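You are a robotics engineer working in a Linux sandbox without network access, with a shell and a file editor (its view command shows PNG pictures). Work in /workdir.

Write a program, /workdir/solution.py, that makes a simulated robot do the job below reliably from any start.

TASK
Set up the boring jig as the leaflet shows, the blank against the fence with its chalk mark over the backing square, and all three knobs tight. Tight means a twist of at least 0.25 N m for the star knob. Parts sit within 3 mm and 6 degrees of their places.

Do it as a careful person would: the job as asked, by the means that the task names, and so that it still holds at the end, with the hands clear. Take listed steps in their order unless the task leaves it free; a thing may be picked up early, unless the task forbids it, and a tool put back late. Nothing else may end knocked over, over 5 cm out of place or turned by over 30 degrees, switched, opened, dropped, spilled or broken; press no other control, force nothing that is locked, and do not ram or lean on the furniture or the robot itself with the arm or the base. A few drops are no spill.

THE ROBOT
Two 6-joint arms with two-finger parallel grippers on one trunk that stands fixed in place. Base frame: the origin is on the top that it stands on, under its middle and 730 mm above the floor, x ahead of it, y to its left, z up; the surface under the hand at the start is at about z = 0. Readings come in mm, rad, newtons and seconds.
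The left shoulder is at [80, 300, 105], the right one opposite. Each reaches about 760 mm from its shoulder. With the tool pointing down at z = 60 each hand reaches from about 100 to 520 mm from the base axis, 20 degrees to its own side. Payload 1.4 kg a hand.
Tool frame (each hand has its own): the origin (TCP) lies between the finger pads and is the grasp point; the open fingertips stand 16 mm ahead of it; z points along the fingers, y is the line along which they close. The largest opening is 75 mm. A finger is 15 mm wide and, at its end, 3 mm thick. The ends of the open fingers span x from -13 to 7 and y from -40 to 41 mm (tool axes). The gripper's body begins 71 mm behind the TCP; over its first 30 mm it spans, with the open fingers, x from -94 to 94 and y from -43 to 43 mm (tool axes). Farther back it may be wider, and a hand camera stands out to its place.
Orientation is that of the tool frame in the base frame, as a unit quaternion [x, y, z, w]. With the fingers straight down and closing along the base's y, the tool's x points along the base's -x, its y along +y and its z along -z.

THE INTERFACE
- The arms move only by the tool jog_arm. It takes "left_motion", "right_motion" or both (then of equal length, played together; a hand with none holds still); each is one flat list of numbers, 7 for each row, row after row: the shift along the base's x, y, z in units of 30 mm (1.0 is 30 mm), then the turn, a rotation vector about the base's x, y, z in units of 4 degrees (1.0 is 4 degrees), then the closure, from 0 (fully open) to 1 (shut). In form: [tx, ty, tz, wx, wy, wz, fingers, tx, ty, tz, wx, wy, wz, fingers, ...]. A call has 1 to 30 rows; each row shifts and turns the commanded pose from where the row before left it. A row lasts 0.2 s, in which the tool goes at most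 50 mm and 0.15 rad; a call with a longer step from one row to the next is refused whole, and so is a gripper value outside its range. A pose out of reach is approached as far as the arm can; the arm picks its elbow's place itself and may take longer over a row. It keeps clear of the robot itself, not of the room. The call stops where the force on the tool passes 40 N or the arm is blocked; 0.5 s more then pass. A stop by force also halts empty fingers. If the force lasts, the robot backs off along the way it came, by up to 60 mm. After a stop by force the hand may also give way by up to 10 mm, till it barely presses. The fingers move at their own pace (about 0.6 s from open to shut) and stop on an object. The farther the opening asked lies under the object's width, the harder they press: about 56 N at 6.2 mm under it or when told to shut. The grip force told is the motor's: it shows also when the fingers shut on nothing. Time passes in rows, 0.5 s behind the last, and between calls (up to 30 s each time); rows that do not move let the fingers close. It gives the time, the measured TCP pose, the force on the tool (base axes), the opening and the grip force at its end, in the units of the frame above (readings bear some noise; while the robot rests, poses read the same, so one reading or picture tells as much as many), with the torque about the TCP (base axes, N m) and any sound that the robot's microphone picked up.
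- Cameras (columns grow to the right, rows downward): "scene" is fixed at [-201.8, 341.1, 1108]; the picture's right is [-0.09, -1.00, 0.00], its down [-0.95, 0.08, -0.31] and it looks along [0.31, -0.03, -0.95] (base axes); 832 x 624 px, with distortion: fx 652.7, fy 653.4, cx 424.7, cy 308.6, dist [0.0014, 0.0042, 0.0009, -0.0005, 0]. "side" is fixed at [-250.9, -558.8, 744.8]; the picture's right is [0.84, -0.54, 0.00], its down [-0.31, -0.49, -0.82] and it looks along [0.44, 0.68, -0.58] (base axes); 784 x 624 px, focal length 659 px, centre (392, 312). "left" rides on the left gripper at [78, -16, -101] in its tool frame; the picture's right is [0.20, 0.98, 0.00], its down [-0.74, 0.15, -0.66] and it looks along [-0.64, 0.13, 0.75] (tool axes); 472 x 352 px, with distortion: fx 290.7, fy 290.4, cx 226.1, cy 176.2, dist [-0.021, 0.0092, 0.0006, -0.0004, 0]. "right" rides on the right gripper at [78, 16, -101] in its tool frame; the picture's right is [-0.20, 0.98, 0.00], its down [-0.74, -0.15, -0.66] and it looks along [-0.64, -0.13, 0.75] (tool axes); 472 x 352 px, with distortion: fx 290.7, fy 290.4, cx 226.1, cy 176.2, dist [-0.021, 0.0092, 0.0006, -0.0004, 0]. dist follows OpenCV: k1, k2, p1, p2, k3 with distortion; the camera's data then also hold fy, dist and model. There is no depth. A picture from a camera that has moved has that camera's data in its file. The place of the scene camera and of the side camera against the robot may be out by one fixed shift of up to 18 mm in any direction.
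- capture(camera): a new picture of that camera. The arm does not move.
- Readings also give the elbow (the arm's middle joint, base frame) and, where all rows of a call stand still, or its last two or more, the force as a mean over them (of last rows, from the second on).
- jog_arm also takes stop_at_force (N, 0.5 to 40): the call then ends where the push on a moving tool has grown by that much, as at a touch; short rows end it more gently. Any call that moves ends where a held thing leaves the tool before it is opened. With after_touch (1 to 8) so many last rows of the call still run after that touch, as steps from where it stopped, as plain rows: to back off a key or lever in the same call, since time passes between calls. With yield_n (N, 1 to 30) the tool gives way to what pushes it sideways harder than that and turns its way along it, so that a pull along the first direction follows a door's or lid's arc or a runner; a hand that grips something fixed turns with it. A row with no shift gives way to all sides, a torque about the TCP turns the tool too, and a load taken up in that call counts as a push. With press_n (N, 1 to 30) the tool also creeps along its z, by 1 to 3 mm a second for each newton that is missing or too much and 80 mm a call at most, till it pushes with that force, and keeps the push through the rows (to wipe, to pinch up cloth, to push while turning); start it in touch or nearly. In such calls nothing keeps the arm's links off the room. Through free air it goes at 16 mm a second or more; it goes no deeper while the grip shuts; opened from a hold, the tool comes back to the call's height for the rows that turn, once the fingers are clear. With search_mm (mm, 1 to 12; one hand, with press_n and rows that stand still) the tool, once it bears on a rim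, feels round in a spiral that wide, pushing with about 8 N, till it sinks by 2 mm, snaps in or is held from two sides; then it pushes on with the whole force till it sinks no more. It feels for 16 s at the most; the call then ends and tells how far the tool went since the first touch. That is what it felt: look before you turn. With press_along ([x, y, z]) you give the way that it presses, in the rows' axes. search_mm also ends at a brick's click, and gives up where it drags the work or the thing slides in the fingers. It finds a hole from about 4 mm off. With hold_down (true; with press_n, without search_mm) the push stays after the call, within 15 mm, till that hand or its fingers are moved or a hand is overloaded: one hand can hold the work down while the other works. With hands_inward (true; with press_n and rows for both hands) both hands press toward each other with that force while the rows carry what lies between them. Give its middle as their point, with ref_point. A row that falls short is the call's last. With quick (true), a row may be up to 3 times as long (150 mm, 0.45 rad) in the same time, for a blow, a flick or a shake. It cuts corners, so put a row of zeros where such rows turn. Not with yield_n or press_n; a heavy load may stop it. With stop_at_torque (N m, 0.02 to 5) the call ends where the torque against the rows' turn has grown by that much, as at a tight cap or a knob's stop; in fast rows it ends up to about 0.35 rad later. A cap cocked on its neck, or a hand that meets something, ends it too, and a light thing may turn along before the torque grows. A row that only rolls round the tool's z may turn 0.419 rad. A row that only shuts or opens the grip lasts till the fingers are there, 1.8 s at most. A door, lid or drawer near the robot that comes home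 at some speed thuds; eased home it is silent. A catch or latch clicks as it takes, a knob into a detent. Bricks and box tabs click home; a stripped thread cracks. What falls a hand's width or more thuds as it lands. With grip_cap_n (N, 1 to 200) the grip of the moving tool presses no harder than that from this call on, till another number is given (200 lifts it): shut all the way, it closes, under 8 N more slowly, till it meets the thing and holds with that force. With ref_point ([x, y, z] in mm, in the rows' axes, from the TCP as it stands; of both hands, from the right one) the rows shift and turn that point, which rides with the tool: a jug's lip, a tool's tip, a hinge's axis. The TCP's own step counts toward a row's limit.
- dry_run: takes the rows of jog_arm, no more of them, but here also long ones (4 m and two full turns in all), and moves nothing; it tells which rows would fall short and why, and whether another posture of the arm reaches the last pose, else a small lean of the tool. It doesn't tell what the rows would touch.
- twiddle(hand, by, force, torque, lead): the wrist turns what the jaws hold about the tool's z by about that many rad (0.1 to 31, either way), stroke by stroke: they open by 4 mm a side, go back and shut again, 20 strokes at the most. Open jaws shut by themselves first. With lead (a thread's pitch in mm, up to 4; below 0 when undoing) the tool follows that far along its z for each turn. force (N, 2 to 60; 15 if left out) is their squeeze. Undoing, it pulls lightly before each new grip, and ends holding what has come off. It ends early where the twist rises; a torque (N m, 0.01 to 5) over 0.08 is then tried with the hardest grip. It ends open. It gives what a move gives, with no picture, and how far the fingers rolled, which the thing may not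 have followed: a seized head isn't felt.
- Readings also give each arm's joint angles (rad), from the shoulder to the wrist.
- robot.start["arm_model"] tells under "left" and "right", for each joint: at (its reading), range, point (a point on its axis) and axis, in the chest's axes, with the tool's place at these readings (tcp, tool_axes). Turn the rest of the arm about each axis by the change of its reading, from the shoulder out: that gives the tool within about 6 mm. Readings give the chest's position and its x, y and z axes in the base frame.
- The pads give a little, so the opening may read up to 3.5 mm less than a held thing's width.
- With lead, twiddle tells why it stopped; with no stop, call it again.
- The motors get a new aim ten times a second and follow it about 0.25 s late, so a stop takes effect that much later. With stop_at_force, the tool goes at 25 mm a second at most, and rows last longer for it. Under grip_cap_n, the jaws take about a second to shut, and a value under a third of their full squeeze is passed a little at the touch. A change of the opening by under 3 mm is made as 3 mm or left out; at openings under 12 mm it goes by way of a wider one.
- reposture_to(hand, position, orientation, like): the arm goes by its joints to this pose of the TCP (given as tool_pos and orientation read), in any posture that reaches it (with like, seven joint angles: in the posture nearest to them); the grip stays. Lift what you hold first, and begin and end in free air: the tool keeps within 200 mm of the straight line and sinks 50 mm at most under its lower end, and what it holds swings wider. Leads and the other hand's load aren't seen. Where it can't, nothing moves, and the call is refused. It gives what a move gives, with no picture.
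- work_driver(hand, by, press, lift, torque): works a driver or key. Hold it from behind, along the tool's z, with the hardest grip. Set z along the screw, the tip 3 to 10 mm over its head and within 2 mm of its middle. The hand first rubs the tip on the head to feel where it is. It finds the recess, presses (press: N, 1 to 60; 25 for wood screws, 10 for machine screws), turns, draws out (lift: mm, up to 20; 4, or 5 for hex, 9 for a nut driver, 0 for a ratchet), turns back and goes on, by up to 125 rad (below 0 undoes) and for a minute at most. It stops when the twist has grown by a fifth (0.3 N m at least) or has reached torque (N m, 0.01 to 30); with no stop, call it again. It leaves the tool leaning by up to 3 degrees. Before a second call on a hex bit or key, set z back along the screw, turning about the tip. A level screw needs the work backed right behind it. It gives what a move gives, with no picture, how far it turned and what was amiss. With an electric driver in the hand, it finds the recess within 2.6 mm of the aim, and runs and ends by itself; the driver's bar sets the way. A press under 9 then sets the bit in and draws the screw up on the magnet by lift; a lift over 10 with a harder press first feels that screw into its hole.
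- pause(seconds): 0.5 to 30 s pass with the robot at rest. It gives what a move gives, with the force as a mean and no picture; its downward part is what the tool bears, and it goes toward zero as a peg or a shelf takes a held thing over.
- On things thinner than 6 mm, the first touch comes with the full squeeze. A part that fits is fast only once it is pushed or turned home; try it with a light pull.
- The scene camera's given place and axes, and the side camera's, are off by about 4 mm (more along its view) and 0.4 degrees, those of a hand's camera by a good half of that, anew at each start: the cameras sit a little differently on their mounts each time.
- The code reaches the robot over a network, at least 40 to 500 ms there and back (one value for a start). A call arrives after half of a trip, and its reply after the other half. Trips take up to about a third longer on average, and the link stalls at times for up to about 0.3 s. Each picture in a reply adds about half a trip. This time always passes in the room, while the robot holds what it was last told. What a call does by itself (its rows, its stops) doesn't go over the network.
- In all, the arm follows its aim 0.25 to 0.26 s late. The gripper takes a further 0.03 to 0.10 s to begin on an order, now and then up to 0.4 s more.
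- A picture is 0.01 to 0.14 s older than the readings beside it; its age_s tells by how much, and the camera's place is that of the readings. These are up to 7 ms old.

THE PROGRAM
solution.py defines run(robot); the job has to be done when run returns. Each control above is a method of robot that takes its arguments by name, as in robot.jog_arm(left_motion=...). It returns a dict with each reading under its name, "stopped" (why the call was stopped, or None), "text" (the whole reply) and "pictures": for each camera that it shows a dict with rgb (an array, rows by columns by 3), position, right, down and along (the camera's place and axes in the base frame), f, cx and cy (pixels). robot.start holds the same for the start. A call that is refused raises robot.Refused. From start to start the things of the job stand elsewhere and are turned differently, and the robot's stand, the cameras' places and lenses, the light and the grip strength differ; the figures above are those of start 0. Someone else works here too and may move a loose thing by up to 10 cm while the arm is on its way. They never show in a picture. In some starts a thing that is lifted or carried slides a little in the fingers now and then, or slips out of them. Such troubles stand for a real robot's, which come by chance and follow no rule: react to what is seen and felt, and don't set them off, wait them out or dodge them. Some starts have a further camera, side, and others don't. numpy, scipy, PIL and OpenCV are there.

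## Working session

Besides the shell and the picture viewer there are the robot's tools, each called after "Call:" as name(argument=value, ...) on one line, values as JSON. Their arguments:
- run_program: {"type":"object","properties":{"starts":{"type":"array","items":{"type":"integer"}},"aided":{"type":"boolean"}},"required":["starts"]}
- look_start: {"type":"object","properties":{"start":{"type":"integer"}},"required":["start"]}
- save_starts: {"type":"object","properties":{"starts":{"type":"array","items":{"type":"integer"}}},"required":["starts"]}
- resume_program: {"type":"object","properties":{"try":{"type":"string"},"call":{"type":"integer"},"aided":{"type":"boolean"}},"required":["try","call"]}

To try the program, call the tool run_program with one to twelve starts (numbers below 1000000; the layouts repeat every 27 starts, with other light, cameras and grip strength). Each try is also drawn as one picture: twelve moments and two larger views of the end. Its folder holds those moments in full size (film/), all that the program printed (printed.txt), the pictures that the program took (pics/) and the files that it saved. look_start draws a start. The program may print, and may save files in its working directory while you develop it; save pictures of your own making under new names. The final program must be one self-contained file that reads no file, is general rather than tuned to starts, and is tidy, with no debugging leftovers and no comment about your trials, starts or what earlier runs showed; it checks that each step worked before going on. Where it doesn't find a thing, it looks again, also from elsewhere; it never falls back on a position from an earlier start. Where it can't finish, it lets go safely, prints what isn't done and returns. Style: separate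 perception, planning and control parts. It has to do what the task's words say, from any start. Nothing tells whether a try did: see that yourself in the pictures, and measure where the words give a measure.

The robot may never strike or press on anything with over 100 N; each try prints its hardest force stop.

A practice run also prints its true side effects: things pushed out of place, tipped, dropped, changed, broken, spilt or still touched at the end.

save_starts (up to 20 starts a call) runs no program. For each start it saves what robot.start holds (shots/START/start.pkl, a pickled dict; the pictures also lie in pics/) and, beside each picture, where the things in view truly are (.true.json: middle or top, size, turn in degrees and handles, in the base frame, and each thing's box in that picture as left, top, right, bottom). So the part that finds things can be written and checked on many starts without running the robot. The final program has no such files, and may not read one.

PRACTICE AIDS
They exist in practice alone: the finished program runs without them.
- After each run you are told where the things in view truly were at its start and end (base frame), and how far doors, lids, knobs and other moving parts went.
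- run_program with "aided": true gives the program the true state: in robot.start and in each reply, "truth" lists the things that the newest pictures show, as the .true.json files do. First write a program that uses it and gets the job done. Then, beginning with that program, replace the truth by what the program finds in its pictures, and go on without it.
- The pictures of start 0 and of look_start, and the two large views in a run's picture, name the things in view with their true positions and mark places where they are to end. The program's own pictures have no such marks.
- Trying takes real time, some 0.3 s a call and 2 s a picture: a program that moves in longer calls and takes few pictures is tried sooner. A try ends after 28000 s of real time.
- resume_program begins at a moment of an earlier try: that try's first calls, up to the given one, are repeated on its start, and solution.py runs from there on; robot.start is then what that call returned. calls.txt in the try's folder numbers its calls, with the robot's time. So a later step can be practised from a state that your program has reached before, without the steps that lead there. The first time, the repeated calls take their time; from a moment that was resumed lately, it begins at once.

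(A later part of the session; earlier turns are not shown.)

```bash
cd /workdir; cat src/5_search.py src/6_calibration.py src/7_eyes.py
```

```text
# ======================================================================================
# Perception: finding things
# ======================================================================================

def log_colour(tone):
    """Warmth (red over blue), tint (both over green) and lightness of square-root encoded pixels, as logs."""
    red, green, blue = np.moveaxis(np.log(tone ** 2 * 255 + 4), -1, 0)
    return np.stack([red - blue, red + blue - 2 * green, green], -1)


def colour_odds(colours, colour):
    """How well bench-relative colours agree with one colour; shade makes a surface darker and warmer."""
    warmth, tint, light = np.moveaxis(colours - colour, -1, 0)
    shade = np.maximum(-light, 0)
    spread = (((warmth - 0.12 * shade) / (0.055 + 0.15 * abs(colour[0]) + 0.04 * shade)) ** 2
              + (tint / (0.03 + 0.2 * abs(colour[1]))) ** 2 + (light / np.where(light < 0, 0.4, 0.22)) ** 2)
    return (1 + spread / 8) ** -4


def likeness(colours, kind):
    """From 0 to 1: how sure it is that bench-relative colours belong to the kind."""
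    odds = colour_odds(colours, kind.colour)
    bench = 0 if kind is WASHER else colour_odds(colours, (0, 0, 0))
    return odds / (odds + bench + 0.06)


def bench_colour(view, covered):
    """The colour of the bench top where the given solids leave it bare, or None if too little of it shows."""
    grid = np.stack(np.meshgrid(np.arange(0, 500, 8.), np.arange(-800, 800, 8.), [0.]), -1).reshape(-1, 3)
    grid = grid[view.shows(view.pixels(grid)) & (view.depth(grid) > 50)]
    for solid in covered:
        grid = grid[~solid.hides(view.eye, grid, skin=-8)]
    if len(grid) < 150:
        return None
    colours = log_colour(sample(cv2.blur(view.tone, (5, 5)), view.pixels(grid)[:, None])[:, 0])
    middle = np.median(colours, axis=0)
    for width in (0.14, 0.07, 0.04):
        near = np.linalg.norm((colours - middle) * (1, 1, 0.1), axis=1) < width
        middle = np.median(colours[near], axis=0) if near.any() else middle
    return middle


class Overhead:
    """A part of a picture redrawn on a level plane, where a thing's top keeps its shape wherever it lies."""

    def __init__(self, view, centre, extent, z, cell):
        self.view, self.z, self.cell = view, z, cell
        counts = np.ceil(np.broadcast_to(extent, 2) / cell).astype(int)
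        self.corner = np.asarray(centre[:2]) - counts * cell
        xs, ys = (self.corner[k] + cell * np.arange(2 * counts[k] + 1) for k in (0, 1))
        points = np.stack(np.meshgrid(xs, ys, [z]), -1)[:, :, 0]
        uv = view.pixels(points)
        blur = 0.4 * cell * view.scale(np.r_[centre[:2], z])
        self.shown = view.shows(uv) & (view.depth(points) > 20)
        self.tone = sample(cv2.GaussianBlur(view.tone, (0, 0), blur) if blur > 0.6 else view.tone, uv)

    def cells(self, points):
        """Where the sight lines to the points cross the plane, in cells."""
        rays = points - self.view.eye
        crossing = self.view.eye[:2] + rays[:, :2] * (self.z - self.view.eye[2]) / np.minimum(rays[:, 2:], -5)
        return (crossing - self.corner) / self.cell

    def cover(self, solids):
        """A mask of the cells in which the solids show."""
        mask = np.zeros(self.shown.shape, np.uint8)
        for solid in solids:
            outline = np.round(np.clip(self.cells(solid.corners), -2000, 2000) * 8).astype(np.int32)
            cv2.fillConvexPoly(mask, cv2.convexHull(outline), 1, shift=3)
        return mask

    def features(self, kind, others):
        """Three layers: likeness to the kind's colour, and the direction of edges as a doubled angle."""
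        gx, gy = cv2.Sobel(self.tone, -1, 1, 0) / 4, cv2.Sobel(self.tone, -1, 0, 1) / 4
        energy = (gx * gx + gy * gy).sum(2) + 0.04 ** 2
        alike = likeness(log_colour(self.tone) - self.view.bench_colour, kind)
        layers = np.dstack([alike, (gx * gx - gy * gy).sum(2) / energy, 2 * (gx * gy).sum(2) / energy])
        layers[~self.shown] = (0.2, 0, 0)
        layers[cv2.dilate(self.cover(others), np.ones((3, 3), np.uint8)) > 0] = 0
        return cv2.GaussianBlur(layers.astype(np.float32), (0, 0), 0.7)

    def template(self, shape, T):
        """What the shape at T should give in the feature layers, and the cell of the template's corner."""
        spread = self.cells(apply(T, shape.corners))
        low = np.floor(spread.min(0)).astype(int) - 5
        size = np.ceil(spread.max(0)).astype(int) + 6 - low
        inside = np.zeros(size[::-1], np.uint8)
        for solid in shape.solids:
            outline = np.round((self.cells(apply(T, solid.corners)) - low) * 8).astype(np.int32)
            cv2.fillConvexPoly(inside, cv2.convexHull(outline), 1, shift=3)
        core = cv2.erode(inside, np.ones((3, 3), np.uint8))
        ring = cv2.dilate(inside, np.ones((7, 7), np.uint8)) - inside
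        layers = np.zeros((*inside.shape, 3), np.float32)
        layers[..., 0] = core / max(core.sum(), 1) - ring / ring.sum()
        eye = apply(inverse(T), self.view.eye)
        edges = shape.edges(eye)[::max(1, int(self.cell / 1.5))]
        for solid in shape.solids:
            edges = edges[~solid.hides(eye, edges[:, :3])]
        at = self.cells(apply(T, edges[:, :3]))
        dx, dy = unit(self.cells(apply(T, edges[:, :3] + 0.2 * edges[:, 3:])) - at).T
        u, v = np.round(at - low).astype(int).T
        np.add.at(layers[..., 1:], (v, u), np.c_[dy * dy - dx * dx, -2 * dx * dy] / len(edges))
        return layers, low


def search_cell(kind):
    """The cell size of an overhead picture that suits the kind."""
    length, width = np.sort(np.ptp(kind.shape.corners, axis=0))[:0:-1]
    return float(np.clip(np.sqrt(length * width) / 22, 1.3, 8))


def resting_poses(kind, rest, at, floor=0., yaws=None):
    """The poses of a kind in one of its rests at a place, in steps of yaw that a search can tell apart."""
    R, height = rest
    upright = abs(R[2, 2]) > 0.99
    step = min(1.6 * search_cell(kind) / kind.shape.radius, 20 * DEG)
    if upright and not kind.folds:
        yaws = [0.]
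    elif yaws is None:
        span = 2 * np.pi / (kind.folds if upright else 1)
        yaws = np.linspace(0, span, int(span / step) + 1, endpoint=False)
    else:
        yaws = np.linspace(*yaws, int((yaws[1] - yaws[0]) / step) + 2)
    spins = [0.] if upright or kind.folds < 6 else [0., np.pi / kind.folds]
    return [pose(rot_z(yaw) @ R @ rot_z(spin), (*at[:2], floor + height)) for yaw in yaws for spin in spins]


def best_matches(view, kind, poses, radius, count=1, others=()):
    """Slides each of the poses by up to the radius and gives the best (score, pose) pairs, apart from each other."""
    shape, first, cell = kind.shape, poses[0], search_cell(kind)
    top = apply(first, shape.corners)[:, 2].max()
    z = top if abs(first[2, 2]) > 0.99 and kind is not BASE else first[2, 3]
    slide = np.ceil(np.broadcast_to(radius, 2) / cell).astype(int)
    slant = np.linalg.norm(first[:2, 3] - view.eye[:2]) / max(view.eye[2] - top, 30)
    border = shape.radius + min(1.5 * top * slant, 2 * shape.radius) + 8 * cell
    plane = Overhead(view, first[:3, 3], slide * cell + border, z, cell)
    features = plane.features(kind, others)
    maps = np.zeros((len(poses), *(2 * slide[::-1] + 1)), np.float32)
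    for i, T in enumerate(poses):
        if np.abs(plane.cells(apply(T, shape.corners)) - plane.cells(T[None, :3, 3])).max() < border / cell - 7:
            template, low = plane.template(shape, T)
            (u0, v0), (u1, v1) = low - slide, low + slide + template.shape[1::-1]
            if min(u0, v0) >= 0 and u1 <= features.shape[1] and v1 <= features.shape[0]:
                maps[i] = cv2.matchTemplate(features[v0:v1, u0:u1], template, cv2.TM_CCORR)
    which, scores = maps.argmax(0), maps.max(0)
    found = []
    for _ in range(count):
        v, u = np.unravel_index(scores.argmax(), scores.shape)
        found.append((float(scores[v, u]), shifted(poses[which[v, u]], np.r_[((u, v) - slide) * cell, 0])))
        cv2.circle(scores, (int(u), int(v)), int(0.8 * shape.radius / cell), -1., -1)
    return found


def colour_contrast(view, kind, T, others=()):
    """How much more the shape's area has the kind's colour than its surroundings, and the share of it in view."""
    inside, covered = np.zeros_like(view.hidden), np.zeros_like(view.hidden)
    for solid in kind.shape.solids:
        view.paint(inside, apply(T, solid.corners))
    for solid in others:
        view.paint(covered, solid.corners)
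    area = cv2.contourArea(cv2.convexHull(view.pixels(apply(T, kind.shape.corners)).astype(np.float32)))
    width = int(np.clip(np.sqrt(area) / 8, 2, 8))
    ring = cv2.dilate(inside, np.ones((2 * width + 1,) * 2, np.uint8)) > cv2.dilate(inside, np.ones((3, 3), np.uint8))
    open_ = (view.hidden == 0) & (covered == 0)
    inside = (inside > 0) & open_
    if inside.sum() < 10:
        return 0., 0.
    means = [likeness(log_colour(view.tone[part]) - view.bench_colour, kind).sum() / max(part.sum(), 1)
             for part in (inside, ring & open_)]
    return means[0] - 0.7 * means[1], min(inside.sum() / area, 1.)


@dataclass
class Sighting:
    """A thing as one picture shows it; merit runs from 0 (not there) to about 1."""
    T: np.ndarray
    merit: float
    support: float
    contrast: float
    share: float


def confirm(view, kind, T, prior, others=()):
    """Fits the kind near T and rates how well the picture bears it out."""
    reach = np.clip(2 * search_cell(kind) * view.scale(T[:3, 3]), 3, 8)
    fit = fit_shape([view], kind.shape, T, prior, others, (reach, 0.7 * reach, 2.5, 2, 2))
    contrast, share = colour_contrast(view, kind, fit.T, others)
    merit = fit.support / 0.7 * np.clip(contrast / 0.55, 0, 1.2) * min(1, 0.3 + 1.4 * share)
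    return Sighting(fit.T, merit, fit.support, contrast, share)
# ======================================================================================
# Perception: where the hand truly is
# ======================================================================================

FINGER_CORNERS = np.array([(5.8, 0.15, 16.45), (6.65, 2.65, 16.4), (6.85, 7.45, -11.25), (7, 23.75, -50.7),
                           (-5.6, -0.1, 15.35), (-45.3, 1.6, -31)])


def finger_outline(opening, origin):
    """The edges of the open fingers that their camera sees, as a shape about the given point of the tool."""
    marks = []
    for side in (1, -1):
        corners = FINGER_CORNERS * (1, side, 1) + (0, side * opening / 2, 0) - origin
        for a, b, start, end in ((1, 2, .12, .88), (2, 3, .12, .88), (0, 1, .2, .8), (4, 5, .06, .8), (0, 4, .25, .8)):
            edge = corners[b] - corners[a]
            marks.append(line_edges(corners[a] + start * edge, corners[a] + end * edge, 1))
    return Shape([], marks)


def camera_mount(shots):
    """The camera's true pose in the tool frame, from where the open fingers show in its pictures."""
    mount = shots[0].mount
    fingers = finger_outline(np.mean([shot.opening for shot in shots]), mount[:3, 3])
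    views = [View(shot.picture, mount) for shot in shots]
    origin = pose(at=mount[:3, 3])
    fits = [fit_shape(views, fingers, shifted(origin, mount[:3, :2] @ start), belief((.25,) * 3, (2.5,) * 3),
                      reaches=(8, 6, 4, 3, 2.5, 2.5), expected=origin)
            for start in ((0, 0), (3, 0), (-3, 0), (0, 3), (0, -3))]
    best = max(fits, key=lambda fit: fit.support)
    log('mount', best.support, show(inverse(origin) @ best.T))  #DEV
    return origin @ inverse(best.T) @ mount


@dataclass
class Shot:
    """A hand camera's picture with the arm's state at that time."""
    picture: dict
    joints: np.ndarray
    opening: float
    mount: np.ndarray


class ArmModel:
    """Maps joint readings to the true poses of the links, the tool and its camera.

    Its errors are: joint offsets, sag of four joints under the hand's weight, the tool's turn and shift
    on the wrist, and the shift of the whole arm.
    """
    SPREAD = np.r_[np.full(6, 2.5 * DEG), np.full(4, 0.004), np.full(3, 0.4 * DEG), np.full(3, 3.), np.full(3, 5.)]
    USUAL = np.r_[np.zeros(8), 0.006, 0.006, np.zeros(9)]
    SWING_PLAY = 0.13 * DEG

    def __init__(self, sign):
        self.sign = sign
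        self.errors = self.USUAL.copy()
        self.mount = None
        self.calibrated = False

    def bend(self, q, errors):
        """What the true joint angles exceed the readings by."""
        frames = link_frames(q, self.sign)
        weight = apply(frames[5], (10, 0, 80))
        axes = [frames[1][:3, 1], frames[2][:3, 1], frames[3][:3, 1], -self.sign * frames[4][:3, 0]]
        levers = [axis @ np.cross(weight - frame[:3, 3], -UP) for axis, frame in zip(axes, frames[1:5])]
        return errors[:6] + np.r_[0, errors[6:10] * (np.array(levers) - (300, 230, 0, 0)) / 100, 0]

    def frames(self, q, errors=None):
        errors = self.errors if errors is None else errors
        frames = [shifted(frame, errors[16:]) for frame in link_frames(q + self.bend(q, errors), self.sign)]
        return frames[:6] + [frames[6] @ pose(turn(errors[10:13]), errors[13:16])]

    def tool(self, q):
        return self.frames(q)[6]

    def joints_for(self, T):
        """The readings at which the tool truly is at T, or None if the arm cannot get there."""
        flange = shifted(T @ inverse(pose(turn(self.errors[10:13]), self.errors[13:16])), -self.errors[16:])
        q = solve_joints(flange, self.sign)
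        if joint_room(q) < -0.05:
            return None
        q = q - self.bend(q - self.errors[:6], self.errors)
        return q if joint_room(q) > 0.012 else None

    def calibrate(self, sightings, base, freedom):
        """Fits the errors to (joints, camera pose used, fit of the base) and gives the base's pose.

        The base lies level at its known height; freedom tells how well its x, y and yaw are known.
        """
        noise = np.diag(np.r_[np.full(3, 0.07 * DEG), np.full(3, 0.25)] ** 2)
        weights = [np.linalg.cholesky(np.linalg.inv(np.linalg.inv(fit.information + 1e-6 * np.eye(6)) + noise)).T
                   for _, _, fit in sightings]

        def base_at(x):
            return nudged(base, np.r_[0, 0, x[2], x[0], x[1], 0])

        def misfit(x):
            terms = [(x[3:] - self.USUAL) / self.SPREAD, x[:3] / freedom]
            for (q, used, fit), weight in zip(sightings, weights):
                camera = self.frames(q, x[3:])[6] @ self.mount
                terms.append(weight @ difference(used @ inverse(camera) @ base_at(x[:3]), fit.T))
            return np.concatenate(terms)

        scale = np.r_[freedom, self.SPREAD]
        start = least_squares(misfit, np.r_[np.zeros(3), self.errors], x_scale=scale, max_nfev=6).x
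        result = least_squares(misfit, start, x_scale=scale, loss="soft_l1", f_scale=2, max_nfev=10)
        self.errors = result.x[3:]
        log('calibrate', len(sightings), result.cost, np.degrees(self.errors[:6]), self.errors[6:10] * 1000, np.degrees(self.errors[10:13]), self.errors[13:])  #DEV
        return base_at(result.x[:3])
# ======================================================================================
# Perception: keeping the world up to date
# ======================================================================================

STOCK = {BOARD: 1, FENCE: 1, BLANK: 1, HOLDER: 1, BAR: 1, SQUARE: 1, HEEL: 1, KNOB: 3, PIN: 2, WASHER: 2}
LYING_FLAT = belief((.15, .15, 30), (30, 30, 1.5))
FACING_ROBOT = (-110 * DEG, -70 * DEG)


def yaw_of(T):
    return np.arctan2(T[1, 0], T[0, 0])


def levelled(T, z):
    return pose(rot_z(yaw_of(T)), (*T[:2, 3], z))


def detect(view, kind, centre, radius, count, others=(), floor=0., rest=0, yaws=None, prior=LYING_FLAT):
    """Sightings of a kind in one of its rests within a radius of a place, the best first."""
    found = []
    rest = kind.rests[rest]
    for score, T in best_matches(view, kind, resting_poses(kind, rest, centre, floor, yaws), radius, count, others):
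        if score > 0.25:
            near = (yaw_of(T) - 0.12, yaw_of(T) + 0.12) if kind.shape.radius > 40 and kind is not BLANK else yaws
            poses = resting_poses(kind, rest, T[:3, 3], floor, near)
            T = best_matches(view, kind, poses, 4 * search_cell(kind) + 6, 1, others)[0][1]
            found.append(confirm(view, kind, T, prior, others))
    return sorted(found, key=lambda sighting: -sighting.merit)


class Eyes:
    """Takes pictures and keeps the world in step with them."""

    def __init__(self, robot, arms, world):
        self.robot, self.arms, self.world = robot, arms, world
        self.fixed_cameras = [name for name in ("scene", "side") if name in robot.start["pictures"]]
        self.corrections = {}
        self.bench_colours = {}

    def picture(self, camera):
        return self.robot.capture(camera=camera)["pictures"][camera]

    def balance(self, camera, view):
        big = [solid for thing in self.world.things if thing.kind.shape.radius > 45 for solid in thing.solids()[:1]]
        colour = bench_colour(view, big + self.world.walls)
        if colour is not None:
            self.bench_colours[camera] = colour
        view.bench_colour = self.bench_colours.get(camera, log_colour(view.tone).mean((0, 1)))

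    def hide_arm(self, view, arm):
        frames, margin = arm.model.frames(arm.joints), 4 if arm.model.calibrated else 12
        view.hide_balls(arm_balls(frames, arm.sign), margin)
        view.hide_solids([solid.moved(frames[6]) for solid in finger_solids(arm.opening) + [PALM]], margin + 4)

    def fixed_view(self, camera, picture=None):
        picture = picture or self.picture(camera)
        view = View(picture, self.corrections.get(camera, np.eye(4)) @ camera_pose(picture))
        for arm in self.arms:
            self.hide_arm(view, arm)
        view.hide_solids(STAND, 8)
        self.balance(camera, view)
        return view

    def shot(self, arm):
        picture = self.picture(arm.side)
        return Shot(picture, arm.joints, arm.opening, inverse(arm.read_pose) @ camera_pose(picture))

    def hand_view(self, arm, shot=None):
        shot = shot or self.shot(arm)
        tool = arm.model.tool(shot.joints)
        view = View(shot.picture, tool @ arm.model.mount)
        view.hide_solids([solid.moved(tool) for solid in finger_solids(shot.opening) + [PALM]], 0.7)
        view.hide_solids(STAND, 0)
        self.balance(arm.side, view)
        return view

    def register(self, camera, view, seen):
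        """Corrects a fixed camera's pose so that the base seen in it falls on the known base."""
        correction = self.world.base.T @ inverse(seen)
        self.corrections[camera] = correction @ self.corrections.get(camera, np.eye(4))
        view.T = correction @ view.T

    def base_in(self, view, near=None):
        """The base as a fixed camera sees it, or None."""
        centre, radius = ((280, 150), (180, 600)) if near is None else (near[:3, 3], 45)
        others = [solid for thing in self.world.things if thing.seat is not None for solid in thing.solids()]
        found = detect(view, BASE, centre, radius, 5 if near is None else 1, others, yaws=FACING_ROBOT,
                       prior=belief((.05, .05, 30), (30, 30, 10)))
        return found[0].T if found and found[0].merit > 0.6 and found[0].support > 0.45 else None

    def find_leaflet(self, views):
        base, others = self.world.base.T, self.world.base.solids()[:1]
        found = [sighting for view in views
                 for sighting in detect(view, LEAFLET, base[:3, 3] + (310, 0, 0), (80, 170), 4, others, LEAFLET_FOOT,
                                        1, FACING_ROBOT, belief((.05, .05, 30), (30, 30, 1)))]
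        best = max(found, key=lambda sighting: sighting.support * min(1, 0.5 + sighting.share), default=None)
        if best:
            log('leaflet', best.support, best.share, show(best.T))  #DEV
            self.world.things = [thing for thing in self.world.things if thing.kind is not LEAFLET]
            self.world.things.append(Thing(LEAFLET, best.T))

    def note(self, kind, sighting):
        """Enters a sighting as a new loose thing, or as news of one that was known there."""
        inner = np.ptp(kind.shape.corners[:, :2], axis=0).min()
        for thing in list(self.world.things):
            if thing.kind is kind and distance(thing.T, sighting.T) < 0.9 * inner:
                if thing.seat is None and sighting.merit > thing.merit:
                    thing.T, thing.merit = sighting.T, sighting.merit
                return
        self.world.things.append(Thing(kind, sighting.T, sighting.merit))
        for spare in sorted(self.world.loose(kind), key=lambda thing: -thing.merit)[self.wanted(kind):]:
            self.world.forget(spare)

    def wanted(self, kind):
        return STOCK[kind] - sum(thing.kind is kind and thing.seat is not None for thing in self.world.things)

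    def scan(self, view, kinds, centre=None, radius=(310, 480)):
        """Looks for loose things of the given kinds all over a picture."""
        world = self.world
        centre = world.base.T[:3, 3] + (0, 30, 0) if centre is None else centre
        for kind in kinds:
            if not self.wanted(kind):
                continue
            others = [solid for thing in world.things for solid in thing.solids()
                      if thing.kind in (BASE, LEAFLET) or thing.seat is not None]
            searches = [(centre, radius, 0.)]
            if kind in (KNOB, WASHER):
                level = COLLAR_TOP if kind is WASHER else BOARD_TOP
                searches = searches[kind is WASHER:] + [(board.T[:3, 3], 85, level) for board in world.loose(BOARD)]
            for at, reach, floor in searches:
                for sighting in detect(view, kind, at, reach, STOCK[kind] + 2, others, floor):
                    if sighting.merit > 0.45 and (floor > 0) == (kind in (KNOB, WASHER) and self.on_board(sighting.T)):
                        self.note(kind, sighting)

    def on_board(self, T):
        return any(board.solids()[0].gap(np.r_[T[:2, 3], 8]) < 0 for board in self.world.loose(BOARD))

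    def track_base(self, view, loosely=False, hidden_by=()):
        """Fits the base in a hand camera's picture, starting from where it was last."""
        world = self.world
        others = world.solids(world.base) + list(hidden_by)
        level = levelled(world.base.T, BASE_HEIGHT)
        prior = belief((.25, .25, 2), (4, 4, .8))
        fit = fit_shape([view], BASE.shape, level, prior, others, (7, 5, 3, 2, 2))
        if fit.support < 0.5 or loosely:
            for sighting in detect(view, BASE, level[:3, 3], 110 if loosely else 30, 2, others,
                                   yaws=(yaw_of(level) - 0.3, yaw_of(level) + 0.3)):
                again = fit_shape([view], BASE.shape, sighting.T, prior, others, (7, 5, 3, 2, 2),
                                  levelled(sighting.T, BASE_HEIGHT))
                fit = max(fit, again, key=lambda f: f.support * min(1, f.count / 150))
        good = fit.support > 0.4 and fit.count > 60
        log('  base', good, fit.support, fit.count, np.r_[(fit.T - world.base.T)[:3, 3], np.degrees(turn_of(fit.T[:3, :3] @ rot_z(np.pi / 2)))])  #DEV
        if good:
            world.set_base(fit.T)
        return good

    def first_base_fit(self, view, rough):
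        """Fits the base in the picture of a hand whose pose is still in doubt."""
        base = self.world.base.T
        prior = belief((4, 4, 10), (40, 40, 20))
        doubts = [(0, 0, 0)]
        if rough:
            doubts = itertools.product((0, -4 * DEG, 4 * DEG), (0, -4 * DEG, 4 * DEG), (0, -14, 14))
        fits, camera = [], view.T
        for roll, pitch, height in doubts:
            view.T = nudged(camera, np.array([roll, pitch, 0, 0, 0, height]))
            poses = resting_poses(BASE, BASE.rests[0], base[:3, 3], yaws=(yaw_of(base) - 0.1, yaw_of(base) + 0.1))
            T = best_matches(view, BASE, poses, 60 if rough else 24)[0][1]
            fit = fit_shape([view], BASE.shape, T, prior, reaches=(12, 9, 6, 4, 3, 2, 2))
            fits.append((view.T, fit))
            if fit.support > 0.62 and fit.count > 200:
                break
        return max(fits, key=lambda pair: pair[1].support * min(1, pair[1].count / 200))

    def examine(self, view, thing, radius):
        """The best sighting of a loose thing near where it is thought to be, in any of its rests, or None."""
        kind, at = thing.kind, thing.T[:3, 3]
        others = [solid for other in self.world.things for solid in other.solids()
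                  if other.kind is LEAFLET or (other.seat is not None and other.kind is not SQUARE)]
        found = []
        for rest in range(len(kind.rests)):
            floors = self.world.floors(at, radius)
            if kind is WASHER:
                floors = [COLLAR_TOP] + floors
            for floor in floors:
                below = [] if floor > BOARD_TOP + 10 else self.world.base.solids()[:1]
                prior = belief((12, 12, 30), (30, 30, 2)) if kind is KNOB else LYING_FLAT
                found += detect(view, kind, at, radius, 1 if radius < 40 else 2, others + below, floor, rest, prior=prior)
            found.sort(key=lambda sighting: -sighting.merit)
            if found and found[0].merit > 0.85 and found[0].support > 0.6:
                break
        log('  examine', kind.name, [(round(s.merit, 2), round(s.support, 2), round(s.contrast, 2)) for s in found[:3]], show(found[0].T) - show(thing.T) if found else '')  #DEV
        return found[0] if found and found[0].merit > 0.4 and found[0].support > 0.42 else None

    def in_hand(self, view, arm, kind, held):
        """The pose in the tool frame of a thing that was last held at that pose, with the fit's support."""
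        tool = arm.tool
        prior = belief((.5, 6, .5), (4, .4, 2), tool[:3, :3])
        expected = tool @ held
        fit = fit_shape([view], kind.shape, expected, prior, reaches=(7, 5, 3, 2, 2))
        if fit.support < 0.55:
            for dx, dz, tilt in itertools.product((0, -6, 6), (0, -4, 4), (0, -10 * DEG, 10 * DEG)):
                start = tool @ nudged(held, np.array([0, tilt, 0, dx, 0, dz]))
                fit = max(fit, fit_shape([view], kind.shape, start, prior, reaches=(8, 5, 3, 2, 2)),
                          key=lambda f: f.support)
        log('  in hand', fit.support, fit.count, show(pose(inverse(tool)[:3, :3] @ fit.T[:3, :3] @ held[:3, :3].T, (inverse(tool) @ fit.T - held)[:3, 3])))  #DEV
        return inverse(tool) @ fit.T, fit.support
```

```bash
cd /workdir; cat src/8_planning.py src/9_arm.py x1.py dev_tail.py build.py
```

```text
# ======================================================================================
# Planning
# ======================================================================================

@dataclass
class Step:
    """One part to fit: its seat in the base's frame and how far it sinks from its first possible touch."""
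    kind: Kind
    seat: np.ndarray
    sink: float
    where: str = ""

    @property
    def name(self):
        return f"{self.where} {self.kind.name}".strip()


def leaflet_steps():
    """The parts in the leaflet's order."""
    def pair(kind, places, z, sink):
        return [Step(kind, pose(at=(*place, z)), sink, where) for place, where in zip(places, ("left", "right"))]

    return [Step(SQUARE, pose(at=(*POCKET, -6)), 12), Step(FENCE, pose(at=(0, FENCE_STUDS[0][1], 15)), 45),
            *pair(WASHER, FENCE_STUDS, 31.5, 15), *pair(KNOB, FENCE_STUDS, 45, 12), *pair(PIN, INNER_HOLES, 4, 14),
            Step(HEEL, pose(at=(*HEEL_POCKET, 9)), 4), Step(BLANK, pose(at=(5, 10.4, 11)), 22),
            Step(BAR, pose(rot_z(np.pi / 2), (*CLAMP_STUD, 29)), 21),
            Step(KNOB, pose(at=(*CLAMP_STUD, 48)), 7, "clamp")]


def alike_poses(kind, T):
    """The poses in which a thing looks as it does at T."""
    count = kind.folds or 24
    flips = [np.eye(3)] if kind in (KNOB, PIN, BLANK) else [np.eye(3), rot_x(np.pi)]
    return [T @ pose(rot_z(2 * np.pi * k / count) @ flip) for flip in flips for k in range(count)]


def tidied(kind, T):
    """The same placement, named so that the thing's z points up and a round thing's y lies level."""
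    if kind not in (KNOB, PIN, BLANK) and T[2, 2] < -0.5:
        T = T @ pose(rot_x(np.pi))
    if not kind.folds:
        T = T @ pose(rot_z(np.arctan2(T[2, 1], T[2, 0]) if abs(T[2, 2]) < 0.95 else -yaw_of(T)))
    return T


@dataclass(eq=False)
class Grasp:
    """The tool's pose in a thing's frame, the width it closes on and how much it is disliked."""
    T: np.ndarray
    width: float
    pitch: float
    cost: float


def make_grasps(widths, tips, pitches=(0, 12, -12, 24, -24, 35, -35, 45, -43), liked=0, shifts=(0,)):
    """Grasps from above: widths by yaw, the fingertips' heights in the thing, and leans toward the camera."""
    pinch, corners = np.array([-1, 0, 10.]), np.array([(7, 0, 16.4), (-5.6, 0, 16.4)])
    grasps = []
    for (yaw, width), (rank, tip), pitch, shift in itertools.product(widths.items(), enumerate(tips), pitches, shifts):
        R = rot_z(yaw * DEG) @ TOOL_DOWN @ rot_y(-pitch * DEG)
        height = tip - ((corners - pinch) @ R[2]).min()
        at = rot_z(yaw * DEG) @ (shift, 0, height) - R @ pinch
        grasps.append(Grasp(pose(R, at), width, pitch, abs(pitch - liked) / 20 + rank + abs(shift - shifts[0]) / 20))
    return grasps


def all_round(width, step=15):
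    return dict.fromkeys(range(0, 360, step), width)


GRASPS = {
    SQUARE: make_grasps(all_round(50, 90), (-3,), shifts=(-2,)),
    FENCE: make_grasps(all_round(40, 180), (-8,), (0, 8, 16, 24, -12), liked=16, shifts=(8, 25, -15)),
    WASHER: make_grasps(all_round(24), (-3.5, -0.5)),
    KNOB: make_grasps({yaw: 38 if yaw % 60 == 0 else 42 for yaw in range(0, 360, 30)}, (0.5, 4)),
    PIN: make_grasps(all_round(20), (0, 4)),
    HEEL: make_grasps({0: 24, 90: 36, 180: 24, 270: 36}, (-4,)),
    BLANK: make_grasps(all_round(46, 180), (-4,), shifts=(0, 15, -15)),
    BAR: make_grasps(all_round(28, 180), (-4,)),
}


@dataclass
class Plan:
    """How one arm takes a thing to a target pose."""
    arm: object
    grasp: Grasp
    opening: float
    target: np.ndarray
    cost: float


def pick_rise(thing, tool):
    """How far above its grasp the hand waits and looks."""
    top = apply(thing.T, thing.kind.shape.corners)[:, 2].max()
    return max(top + 14 - apply(tool, (0, 0, 16.4))[2], 26)


class Planner:
    """Chooses grasps, viewpoints and free paths."""

    def __init__(self, arms, world):
        self.arms, self.world = arms, world
        self.random = np.random.default_rng(0)

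    def obstacles(self, *left_out):
        return self.world.solids(*left_out) + self.world.walls + STAND

    def clearance(self, arm, q, opening, solids, load=None, floor=0., other_arm=True):
        """The room left round an arm at the given joints; load is a set of points in the tool frame."""
        frames = arm.model.frames(q)
        spheres = arm_balls(frames, arm.sign)
        upper = len(LINK_BALLS[arm.sign][1])
        hand = [finger_points(opening)] + ([] if load is None else [load])
        hand = np.vstack([np.c_[points, np.zeros(len(points))] for points in hand]
                         + [np.c_[PALM_POINTS, np.full(len(PALM_POINTS), 5)]])
        hand[:, :3] = apply(frames[6], hand[:, :3])
        body = np.vstack([hand, spheres[upper:] + (0, 0, 0, 4)])
        points, radii = body[:, :3], body[:, 3]
        room = min((points[:, 2] - radii).min() - floor, 40)
        low, high = (points - radii[:, None]).min(0), (points + radii[:, None]).max(0)
        for solid in solids:
            if max((solid.low - high).max(), (low - solid.high).max()) < room:
                room = min(room, (solid.gap(points) - radii).min())
        ends = np.vstack([hand[::7], spheres[-len(LINK_BALLS[arm.sign][6]):]])
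        pairs = [(ends, spheres[:upper])]
        if other_arm:
            other = self.other(arm)
            pairs.append((np.vstack([ends, spheres]) + (0, 0, 0, 15), self.arm_spheres(other, other.joints)))
        for a, b in pairs:
            room = min(room, (np.linalg.norm(a[:, None, :3] - b[:, :3], axis=2) - a[:, 3:] - b[:, 3]).min())
        return room

    def other(self, arm):
        return self.arms[1 - self.arms.index(arm)]

    @staticmethod
    def arm_spheres(arm, q):
        frames = arm.model.frames(q)
        hand = np.vstack([balls((-45, 0, -80), (-25, 0, -60), 80), balls((0, 0, -10), (0, 0, -10), 50)])
        return np.vstack([arm_balls(frames, arm.sign), np.c_[apply(frames[6], hand[:, :3]), hand[:, 3]]])

    # ---- paths

    def lifted(self, arm, q, height, load):
        """Joints that bring the lowest point of the hand and its load up to a height, leaning out if need be."""
        tool = arm.model.tool(q)
        points = np.vstack([finger_points(FULL_OPENING)[::5]] + ([] if load is None else [load]))
        if apply(tool, points)[:, 2].min() >= height:
            return q
        across = np.cross(unit(np.r_[tool[:2, 3] - shoulder(arm.sign)[:2], 0]), UP)
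        for lean, back in ((0, 0), (6, 0), (12, 0), (20, 0), (20, 30), (30, 60)):
            T = nudged(tool, np.r_[across * lean * DEG, back * np.cross(across, UP)])
            result = arm.model.joints_for(shifted(T, UP * (height - apply(T, points)[:, 2].min())))
            if result is not None:
                return result
        return None

    def route(self, arm, goal, opening, load=None, left_out=(), other_arm=True):
        """Joint waypoints of a free path from where the arm is to the goal, as low as may be, or None."""
        solids = self.obstacles(*left_out)
        margin = 12 if arm.model.calibrated else 30

        def room(q):
            return self.clearance(arm, q, opening, solids, load, other_arm=other_arm)

        def free(path):
            for a, b in zip(path, path[1:]):
                count = int(np.abs((b - a) * (500, 450, 330, 240, 170, 130)).sum() / 18) + 1
                need = min(margin, room(a) - 1.5, room(b) - 1.5)
                if any(room(a + (b - a) * k / count) < need for k in range(1, count)):
                    return False
            return all(room(q) > min(margin, room(path[0]), room(path[-1])) - 1.5 for q in path[1:-1])

        start = arm.joints
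        if distance(arm.tool, arm.model.tool(goal)) < 50 and free([start, goal]):
            return [goal]
        ends = []
        for height in (50, 72, 100, 125, 160)[0 if arm.model.calibrated else 2:]:
            a, b = self.lifted(arm, start, height, load), self.lifted(arm, goal, height, load)
            if a is not None and b is not None and free([start, a]) and free([b, goal]):
                ends.append((a, b))
                if free([a, b]):
                    return [a, b, goal]
        for attempt in range(120 if ends else 0):
            a, b = ends[-1 - attempt % min(len(ends), 2)]
            via = np.array([0, 0.05, 1.35, 1.45, np.pi / 2, 0]) + self.random.normal(size=6) * min(attempt / 60, 0.4)
            shares = self.random.random(2) if attempt else (0.5, 0.5)
            via[[0, 5]] += (a + (b - a) * shares[0])[0], (a + (b - a) * shares[1])[5]
            via = np.clip(via, JOINT_LOW + 0.05, JOINT_HIGH - 0.05)
            first, last = np.r_[a[0], via[1:]], np.r_[b[0], via[1:]]
            for path in ([a, via, b], [a, first, last, b]):
                if min(room(q) for q in path[1:-1]) > margin and free(path):
                    return path + [goal]
        return None

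    def parking(self, arm):
        """Joint poses in which an arm is drawn in and out of the way, the best first."""
        poses = [np.array([-swing * DEG, lift, elbow, 1.5, np.pi / 2, 0])
                 for swing in (50, 30, 10, -15, -40) for lift, elbow in ((-0.15, 1.6), (-0.5, 1.9))]
        solids = self.obstacles()
        return [q for q in poses if self.clearance(arm, q, FULL_OPENING, solids, other_arm=False) > 35]

    # ---- viewpoints

    def viewpoints(self, arm, point, ranges=(200, 250), leans=(0, 18, -18, 35), margin=15, left_out=()):
        """(cost, joints) from which the hand's camera has a point in plain view above the fingers."""
        mount = arm.model.mount
        sight = mount[:3, :3] @ unit(np.array([0, -0.3, 1]))
        solids, blockers = self.obstacles(), self.world.solids(*left_out) + STAND
        out = unit(np.r_[point[:2] - shoulder(arm.sign)[:2], 0])
        options = []
        for yaw, lean, length in itertools.product(np.arange(0, 360, 30) * DEG, leans, ranges):
            R = turn(np.cross(out, UP) * lean * DEG) @ rot_z(yaw) @ TOOL_DOWN
            T = pose(R, point - R @ (mount[:3, 3] + length * sight))
            q = arm.model.joints_for(T)
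            if q is not None and joint_room(q) > 0.03 and T[2, 3] > 62:
                slant = angle_between(R @ sight, -UP)
                options.append((abs(slant - 25 * DEG) * 2 + (length - ranges[0]) / 80 + abs(q[5]) * 0.25
                                + 0.15 * np.abs(q - arm.joints).sum(), q))
        for cost, q in sorted(options, key=lambda option: option[0]):
            eye = apply(arm.model.tool(q), mount[:3, 3])
            if (not any(solid.hides(eye, point[None], 1)[0] for solid in blockers)
                    and self.clearance(arm, q, FULL_OPENING, solids, other_arm=False) > margin):
                yield cost, q

    def calibration_poses(self, arm, count=9):
        """Joint poses that show the base and differ from each other as much as they can."""
        base = self.world.base
        options = [option for spot in ((-70, 0), (0, -10), (70, 0))
                   for option in self.viewpoints(arm, apply(base.T, (*spot, 0)), (220, 280), (0, 15, -15, 30, 45), 36,
                                                 self.world.things) if option[0] < 3.2]
        if not options:
            return []
        poses = np.array([q for _, q in sorted(options, key=lambda option: option[0])])
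        scaled, chosen = poses * (2, 1.5, 1.5, 1.2, 2.5, 0.7), [0]
        while len(chosen) < min(count, len(poses)):
            chosen.append(np.linalg.norm(scaled[:, None] - scaled[chosen], axis=2).min(1).argmax())
        order = chosen[:1]
        while len(order) < len(chosen):
            order.append(min(set(chosen) - set(order), key=lambda i: np.abs(poses[i] - poses[order[-1]]).sum()))
        return list(poses[order])

    # ---- grasps

    def stance(self, arm, tool, rise):
        """The joints at a pose and above it, and a cost for being near their limits; None if out of reach."""
        low = arm.model.joints_for(tool)
        high = None if low is None else arm.model.joints_for(shifted(tool, UP * rise))
        if high is None:
            return None
        room = min(joint_room(low), joint_room(high))
        return None if room < 0.03 else (low, high, 4 * max(0.2 - room, 0) + 1.5 * max(0.7 - low[2], 0))

    def turning_range(self, arm, tool, solids, opening):
        """The widest span of turns about the upright through the tool that the arm can make, as (from, to)."""
        def possible(angle):
            T = nudged(tool, np.r_[UP * angle, 0, 0, 0])
            stance = self.stance(arm, T, 14)
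            return stance is not None and self.clearance(arm, stance[0], opening, solids, other_arm=False) > 3

        def limit(sign):
            steps = itertools.takewhile(possible, sign * np.arange(1, 24) * 10 * DEG)
            return ([0.] + list(steps))[-1]

        return limit(-1), limit(1)

    def transfer(self, thing, targets, sink, arms, suits=lambda plan: True, sunk=0):
        """The best plan to take a thing to one of the targets with a single grasp, or None.

        sunk tells how far below the base's top the fingers may go there.
        """
        base = self.world.base
        near = self.obstacles()
        far = self.obstacles(thing, base) + [solid.moved(pose(at=-UP * sunk * (i == 0)))
                                             for i, solid in enumerate(base.solids())]
        options, stances = [], {}
        for arm, grasp in itertools.product(arms, GRASPS[thing.kind]):
            tool = thing.T @ grasp.T
            pick = self.stance(arm, tool, pick_rise(thing, tool)) if tool[2, 2] < -0.6 else None
            for target in targets if pick else ():
                goal = target @ grasp.T
                key = (arm.sign, *np.round(goal[:3].ravel(), 2) + 0)
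                if key not in stances:
                    stances[key] = self.stance(arm, goal, sink + 8) if goal[2, 2] < -0.6 else None
                if stances[key]:
                    ahead = apply(goal, (-60, 0, 20))
                    blind = max(base.solids()[0].gap(np.r_[ahead[:2], 20]) + 20, 0) / 50
                    leaning = (2 + tool[2, 2] + goal[2, 2]) * 2
                    cost = grasp.cost + pick[2] + stances[key][2] + blind + leaning + (0 if arm.model.calibrated else 3)
                    options.append((cost + 0.1 * abs(pick[0][5] - stances[key][0][5]), arm, grasp, pick, key, target))
        best, rooms = None, {}
        for cost, arm, grasp, pick, key, target in sorted(options, key=lambda option: option[0]):
            if best and cost > best.cost:
                break
            if (arm, grasp) not in rooms:
                rooms[arm, grasp] = self.pick_room(arm, grasp, pick, near)
            room, opening = rooms[arm, grasp]
            if room < 0.8:
                continue
            if key not in rooms:
                rooms[key] = min(self.clearance(arm, q, grasp.width + 5, far, other_arm=False) for q in stances[key][:2])
            if rooms[key] < 0.8:
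                continue
            plan = Plan(arm, grasp, opening, target, cost + max(6 - room, 0) / 2 + max(6 - rooms[key], 0) / 2)
            if (best is None or plan.cost < best.cost) and suits(plan):
                best = plan
        return best

    def pick_room(self, arm, grasp, stance, solids):
        """The room round the fingers at a grasp, with the opening that leaves the most."""
        return max((min(self.clearance(arm, q, grasp.width + 2 * gap, solids, floor=-3 if grasp.pitch ** 2 < 900 else 0,
                                       other_arm=False) for q in stance[:2]), grasp.width + 2 * gap)
                   for gap in (7.5, 4.5))

    def spare_places(self, thing):
        """Upright poses on the free front of the base where a thing can be put down between two grasps."""
        kind, base = thing.kind, self.world.base
        others = self.world.solids(thing, base) + base.solids()[1:]
        for spot, yaw in itertools.product(((-85, -48), (103, -48)), range(0, 360 // (kind.folds or 360), 30)):
            T = base.T @ pose(rot_z(yaw * DEG), (*spot, kind.rests[0][1]))
            points = apply(T, kind.points)
            if all(solid.gap(points).min() > 6 for solid in others if solid.high[2] > BASE_HEIGHT + 3):
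                yield T
# ======================================================================================
# Control: one arm
# ======================================================================================

class Trouble(Exception):
    """A step did not work out; it may be tried again."""


class Arm:
    """Moves one arm by true tool poses and keeps its latest readings."""
    STICTION = np.array([.22, .22, .22, .22, .22, .22]) * DEG

    def __init__(self, robot, side):
        self.robot, self.side, self.sign = robot, side, SIDES[side]
        self.model = ArmModel(self.sign)
        self.slack, self.swing = 0., robot.start[side + "_joint angles"][0]
        self.read(robot.start)
        self.aim = self.read_pose
        self.asked_opening = FULL_OPENING
        self.held = None

    def read(self, reply):
        self.read_pose = pose(Rotation.from_quat(reply[self.side + "_orientation"]).as_matrix(),
                              reply[self.side + "_tool_pos"])
        listed = np.delete(reply[self.side + "_joint angles"], 2)
        solved = solve_joints(self.read_pose, self.sign)
        q = solved if solved is not None and np.abs(solved - listed).max() < 0.004 else listed
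        play = self.model.SWING_PLAY
        self.slack, self.swing = np.clip(self.slack - (q[0] - self.swing), -play, play), q[0]
        self.joints = q + np.r_[self.slack, np.zeros(5)]
        self.opening = reply[self.side + "_opening"]
        self.force = np.array(reply[self.side + "_contact_force"])
        self.torque = np.array(reply[self.side + "_torque"])
        self.reply = reply  #DEV

    @property
    def tool(self):
        return self.model.tool(self.joints)

    def play(self, path, **options):
        """Sends the arm through joint poses, one to a row; tells whether it ran to the end."""
        poses = [link_frames(q, self.sign)[6] for q in path]
        for first in range(0, len(poses), 30):
            rows = []
            for T in poses[first:first + 30]:
                step = difference(T, self.aim)
                rows += [*step[3:] / 30, *step[:3] / (4 * DEG), 1 - self.asked_opening / FULL_OPENING]
                self.aim = T
            reply = self.robot.jog_arm(**{self.side + "_motion": [float(value) for value in rows]}, **options)
            self.read(reply)
            if reply["stopped"] or distance(self.aim, self.read_pose) > 25:
                log('   stopped:', reply["stopped"], distance(self.aim, self.read_pose), self.force)  #DEV
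                self.aim = self.read_pose
                return False
        return True

    @property
    def aim_joints(self):
        q = solve_joints(self.aim, self.sign)
        return self.joints if q is None else q

    def travel(self, waypoints, pace=28.):
        """Moves through joint waypoints in free air."""
        path, start = [], self.aim_joints
        for q in waypoints:
            probes = [link_frames(start + (q - start) * k / 8, self.sign)[6] for k in range(9)]
            steps = np.array([difference(b, a) for a, b in zip(probes, probes[1:])])
            longest = max(np.linalg.norm(steps[:, 3:], axis=1).max() / pace,
                          np.linalg.norm(steps[:, :3], axis=1).max() / 0.125)
            if longest > 0.002:
                path += list(np.linspace(start, q, int(8 * longest) + 2)[1:])
            start = q
        if path and not self.play(path):
            raise Trouble("the arm was stopped on its way")
        if distance(self.aim, self.read_pose) > 7:
            self.play([start])
            self.aim = self.read_pose if distance(self.aim, self.read_pose) > 7 else self.aim

    def joints_for(self, T):
        q = self.model.joints_for(T)
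        if q is None:
            raise Trouble("a pose is out of reach")
        return q

    def glide(self, T, pace=8., **options):
        """Moves the tool along a straight line; tells whether it ran to the end."""
        start = self.tool
        step = difference(T, start)
        count = int(max(np.linalg.norm(step[3:]) / pace, np.linalg.norm(step[:3]) / 0.1)) + 1
        path = [self.joints_for(nudged(start, step * k / count)) for k in range(1, count + 1)]
        return self.play([self.with_lead(q) for q in path], **options)

    def with_lead(self, q):
        """The aim that makes the joints come to rest at q despite their friction and play."""
        way = np.tanh((q - self.joints) / (0.06 * DEG))
        return q + way * (self.STICTION + np.r_[self.model.SWING_PLAY, np.zeros(5)])

    def grip(self, opening, **options):
        self.asked_opening = float(np.clip(opening, 0, FULL_OPENING))
        self.play([self.aim_joints], **options)
import pickle
class Rec:
    def __init__(s,robot): s._r=robot; s.n=0; s.start=robot.start; s.Refused=robot.Refused
    def __getattr__(s,k):
        f=getattr(s._r,k)
        def g(**a): s.n+=1; return f(**a)
        return g
def run(robot):
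    robot=Rec(robot); world=World(); arms=[Arm(robot,s) for s in SIDES]; eyes=Eyes(robot,arms,world); planner=Planner(arms,world)
    v=eyes.fixed_view('scene',robot.start['pictures']['scene']); B=eyes.base_in(v); world.set_base(levelled(B,36)); eyes.register('scene',v,B)
    eyes.find_leaflet([v]); eyes.scan(v,STOCK); log([(t.kind.name,t.T[:3,3].round()) for t in world.things])
    arm=arms[0]; p=robot.start['pictures']['left']; shots=[Shot(p,arm.joints,arm.opening,inverse(arm.read_pose)@camera_pose(p))]
    arm.model.mount=camera_mount(shots)
    for q in planner.calibration_poses(arm):
        r=planner.route(arm,q,75)
        log(q,r and len(r))
        if r: arm.travel(r); shots.append(eyes.shot(arm))
    arm.model.mount=camera_mount(shots); S=[]; B0=world.base.T
    for sh in shots[1:]:
        v=eyes.hand_view(arm,sh); used,fit=eyes.first_base_fit(v,len(S)<2); log(fit.support,fit.count,show(fit.T))
        if fit.support>.5: S.append((sh.joints,used,fit)); world.set_base(arm.model.calibrate(S,B0,np.array([8,8,.5*DEG])))
    arm.model.calibrated=True; log(show(world.base.T))
    pickle.dump(shots,open('shots.pkl','wb')) if 0 else None
    T0=pose(TOOL_DOWN,world.base.T[:3,3]+(0,60,85)); arm.travel(planner.route(arm,arm.joints_for(T0),75)); D=[]; rng=np.random.default_rng(1)
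    q=arm.aim_joints
    for i in range(70):
        q=q+rng.normal(size=6)*DEG*(.15 if i%10 else .6); arm.play([q]); D.append((q,arm.joints-np.r_[arm.slack,np.zeros(5)]))
    pickle.dump(D,open('track.pkl','wb'))
    arm.grip(0); P=pose(TOOL_DOWN,apply(world.base.T,(-90,-45,16.4+4))); arm.glide(shifted(P,UP*50),15); arm.glide(P)
    for d in list(range(0,12))+list(range(10,-1,-2)):
        arm.play([arm.joints_for(shifted(P,-UP*d))]); log('press',4-d,arm.tool[:3,3]-P[:3,3]+(0,0,4),arm.force)
    arm.glide(shifted(P,UP*40))
np.set_printoptions(linewidth=200, suppress=True, precision=2)
_LOG = []
def log(*a):
    if not _LOG: _LOG.append(open('log.txt', 'w'))
    print(*[round(float(x), 2) if isinstance(x, (float, np.floating)) else x for x in a], file=_LOG[0], flush=True)
def show(T): return np.r_[T[:3, 3], np.degrees(turn_of(T[:3, :3]))]
def overlay(view, things, zoom=1.5, others=()):
    im = cv2.resize(view.rgb[..., ::-1], None, fx=zoom, fy=zoom, interpolation=cv2.INTER_CUBIC)
    for c in cv2.findContours(view.hidden.astype(np.uint8), cv2.RETR_LIST, cv2.CHAIN_APPROX_SIMPLE)[0]:
        cv2.polylines(im, [(c * zoom).astype(np.int32)], True, (255, 128, 0), 1)
    for shape, T in things:
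        uv = visible_edges(view, shape, T, others)[1]
        for p in uv: cv2.circle(im, tuple(np.round(((p + .5) * zoom - .5) * 16).astype(int).tolist()), 12, (0, 255, 0), -1, cv2.LINE_AA, 4)
    return im
import glob,sys,re
final='final' in sys.argv
parts=[f for f in sorted(glob.glob('/workdir/src/*.py'))]
text='\n\n'.join(open(f).read().rstrip('\n')+'\n' for f in parts)
dev=text+'\n\n'+open('/workdir/dev_tail.py').read()
open('/workdir/sol.py','w').write(dev)
extra=[a for a in sys.argv[1:] if a.endswith('.py')]
if final: out=''.join(l for l in text.splitlines(True) if not l.rstrip().endswith('#DEV'))
else: out=dev+''.join('\n\n'+open(f).read() for f in extra)
compile(out,'solution.py','exec')
if 'offline' not in sys.argv: open('/workdir/solution.py','w').write(out)
print(len(out.splitlines()),'lines')
```

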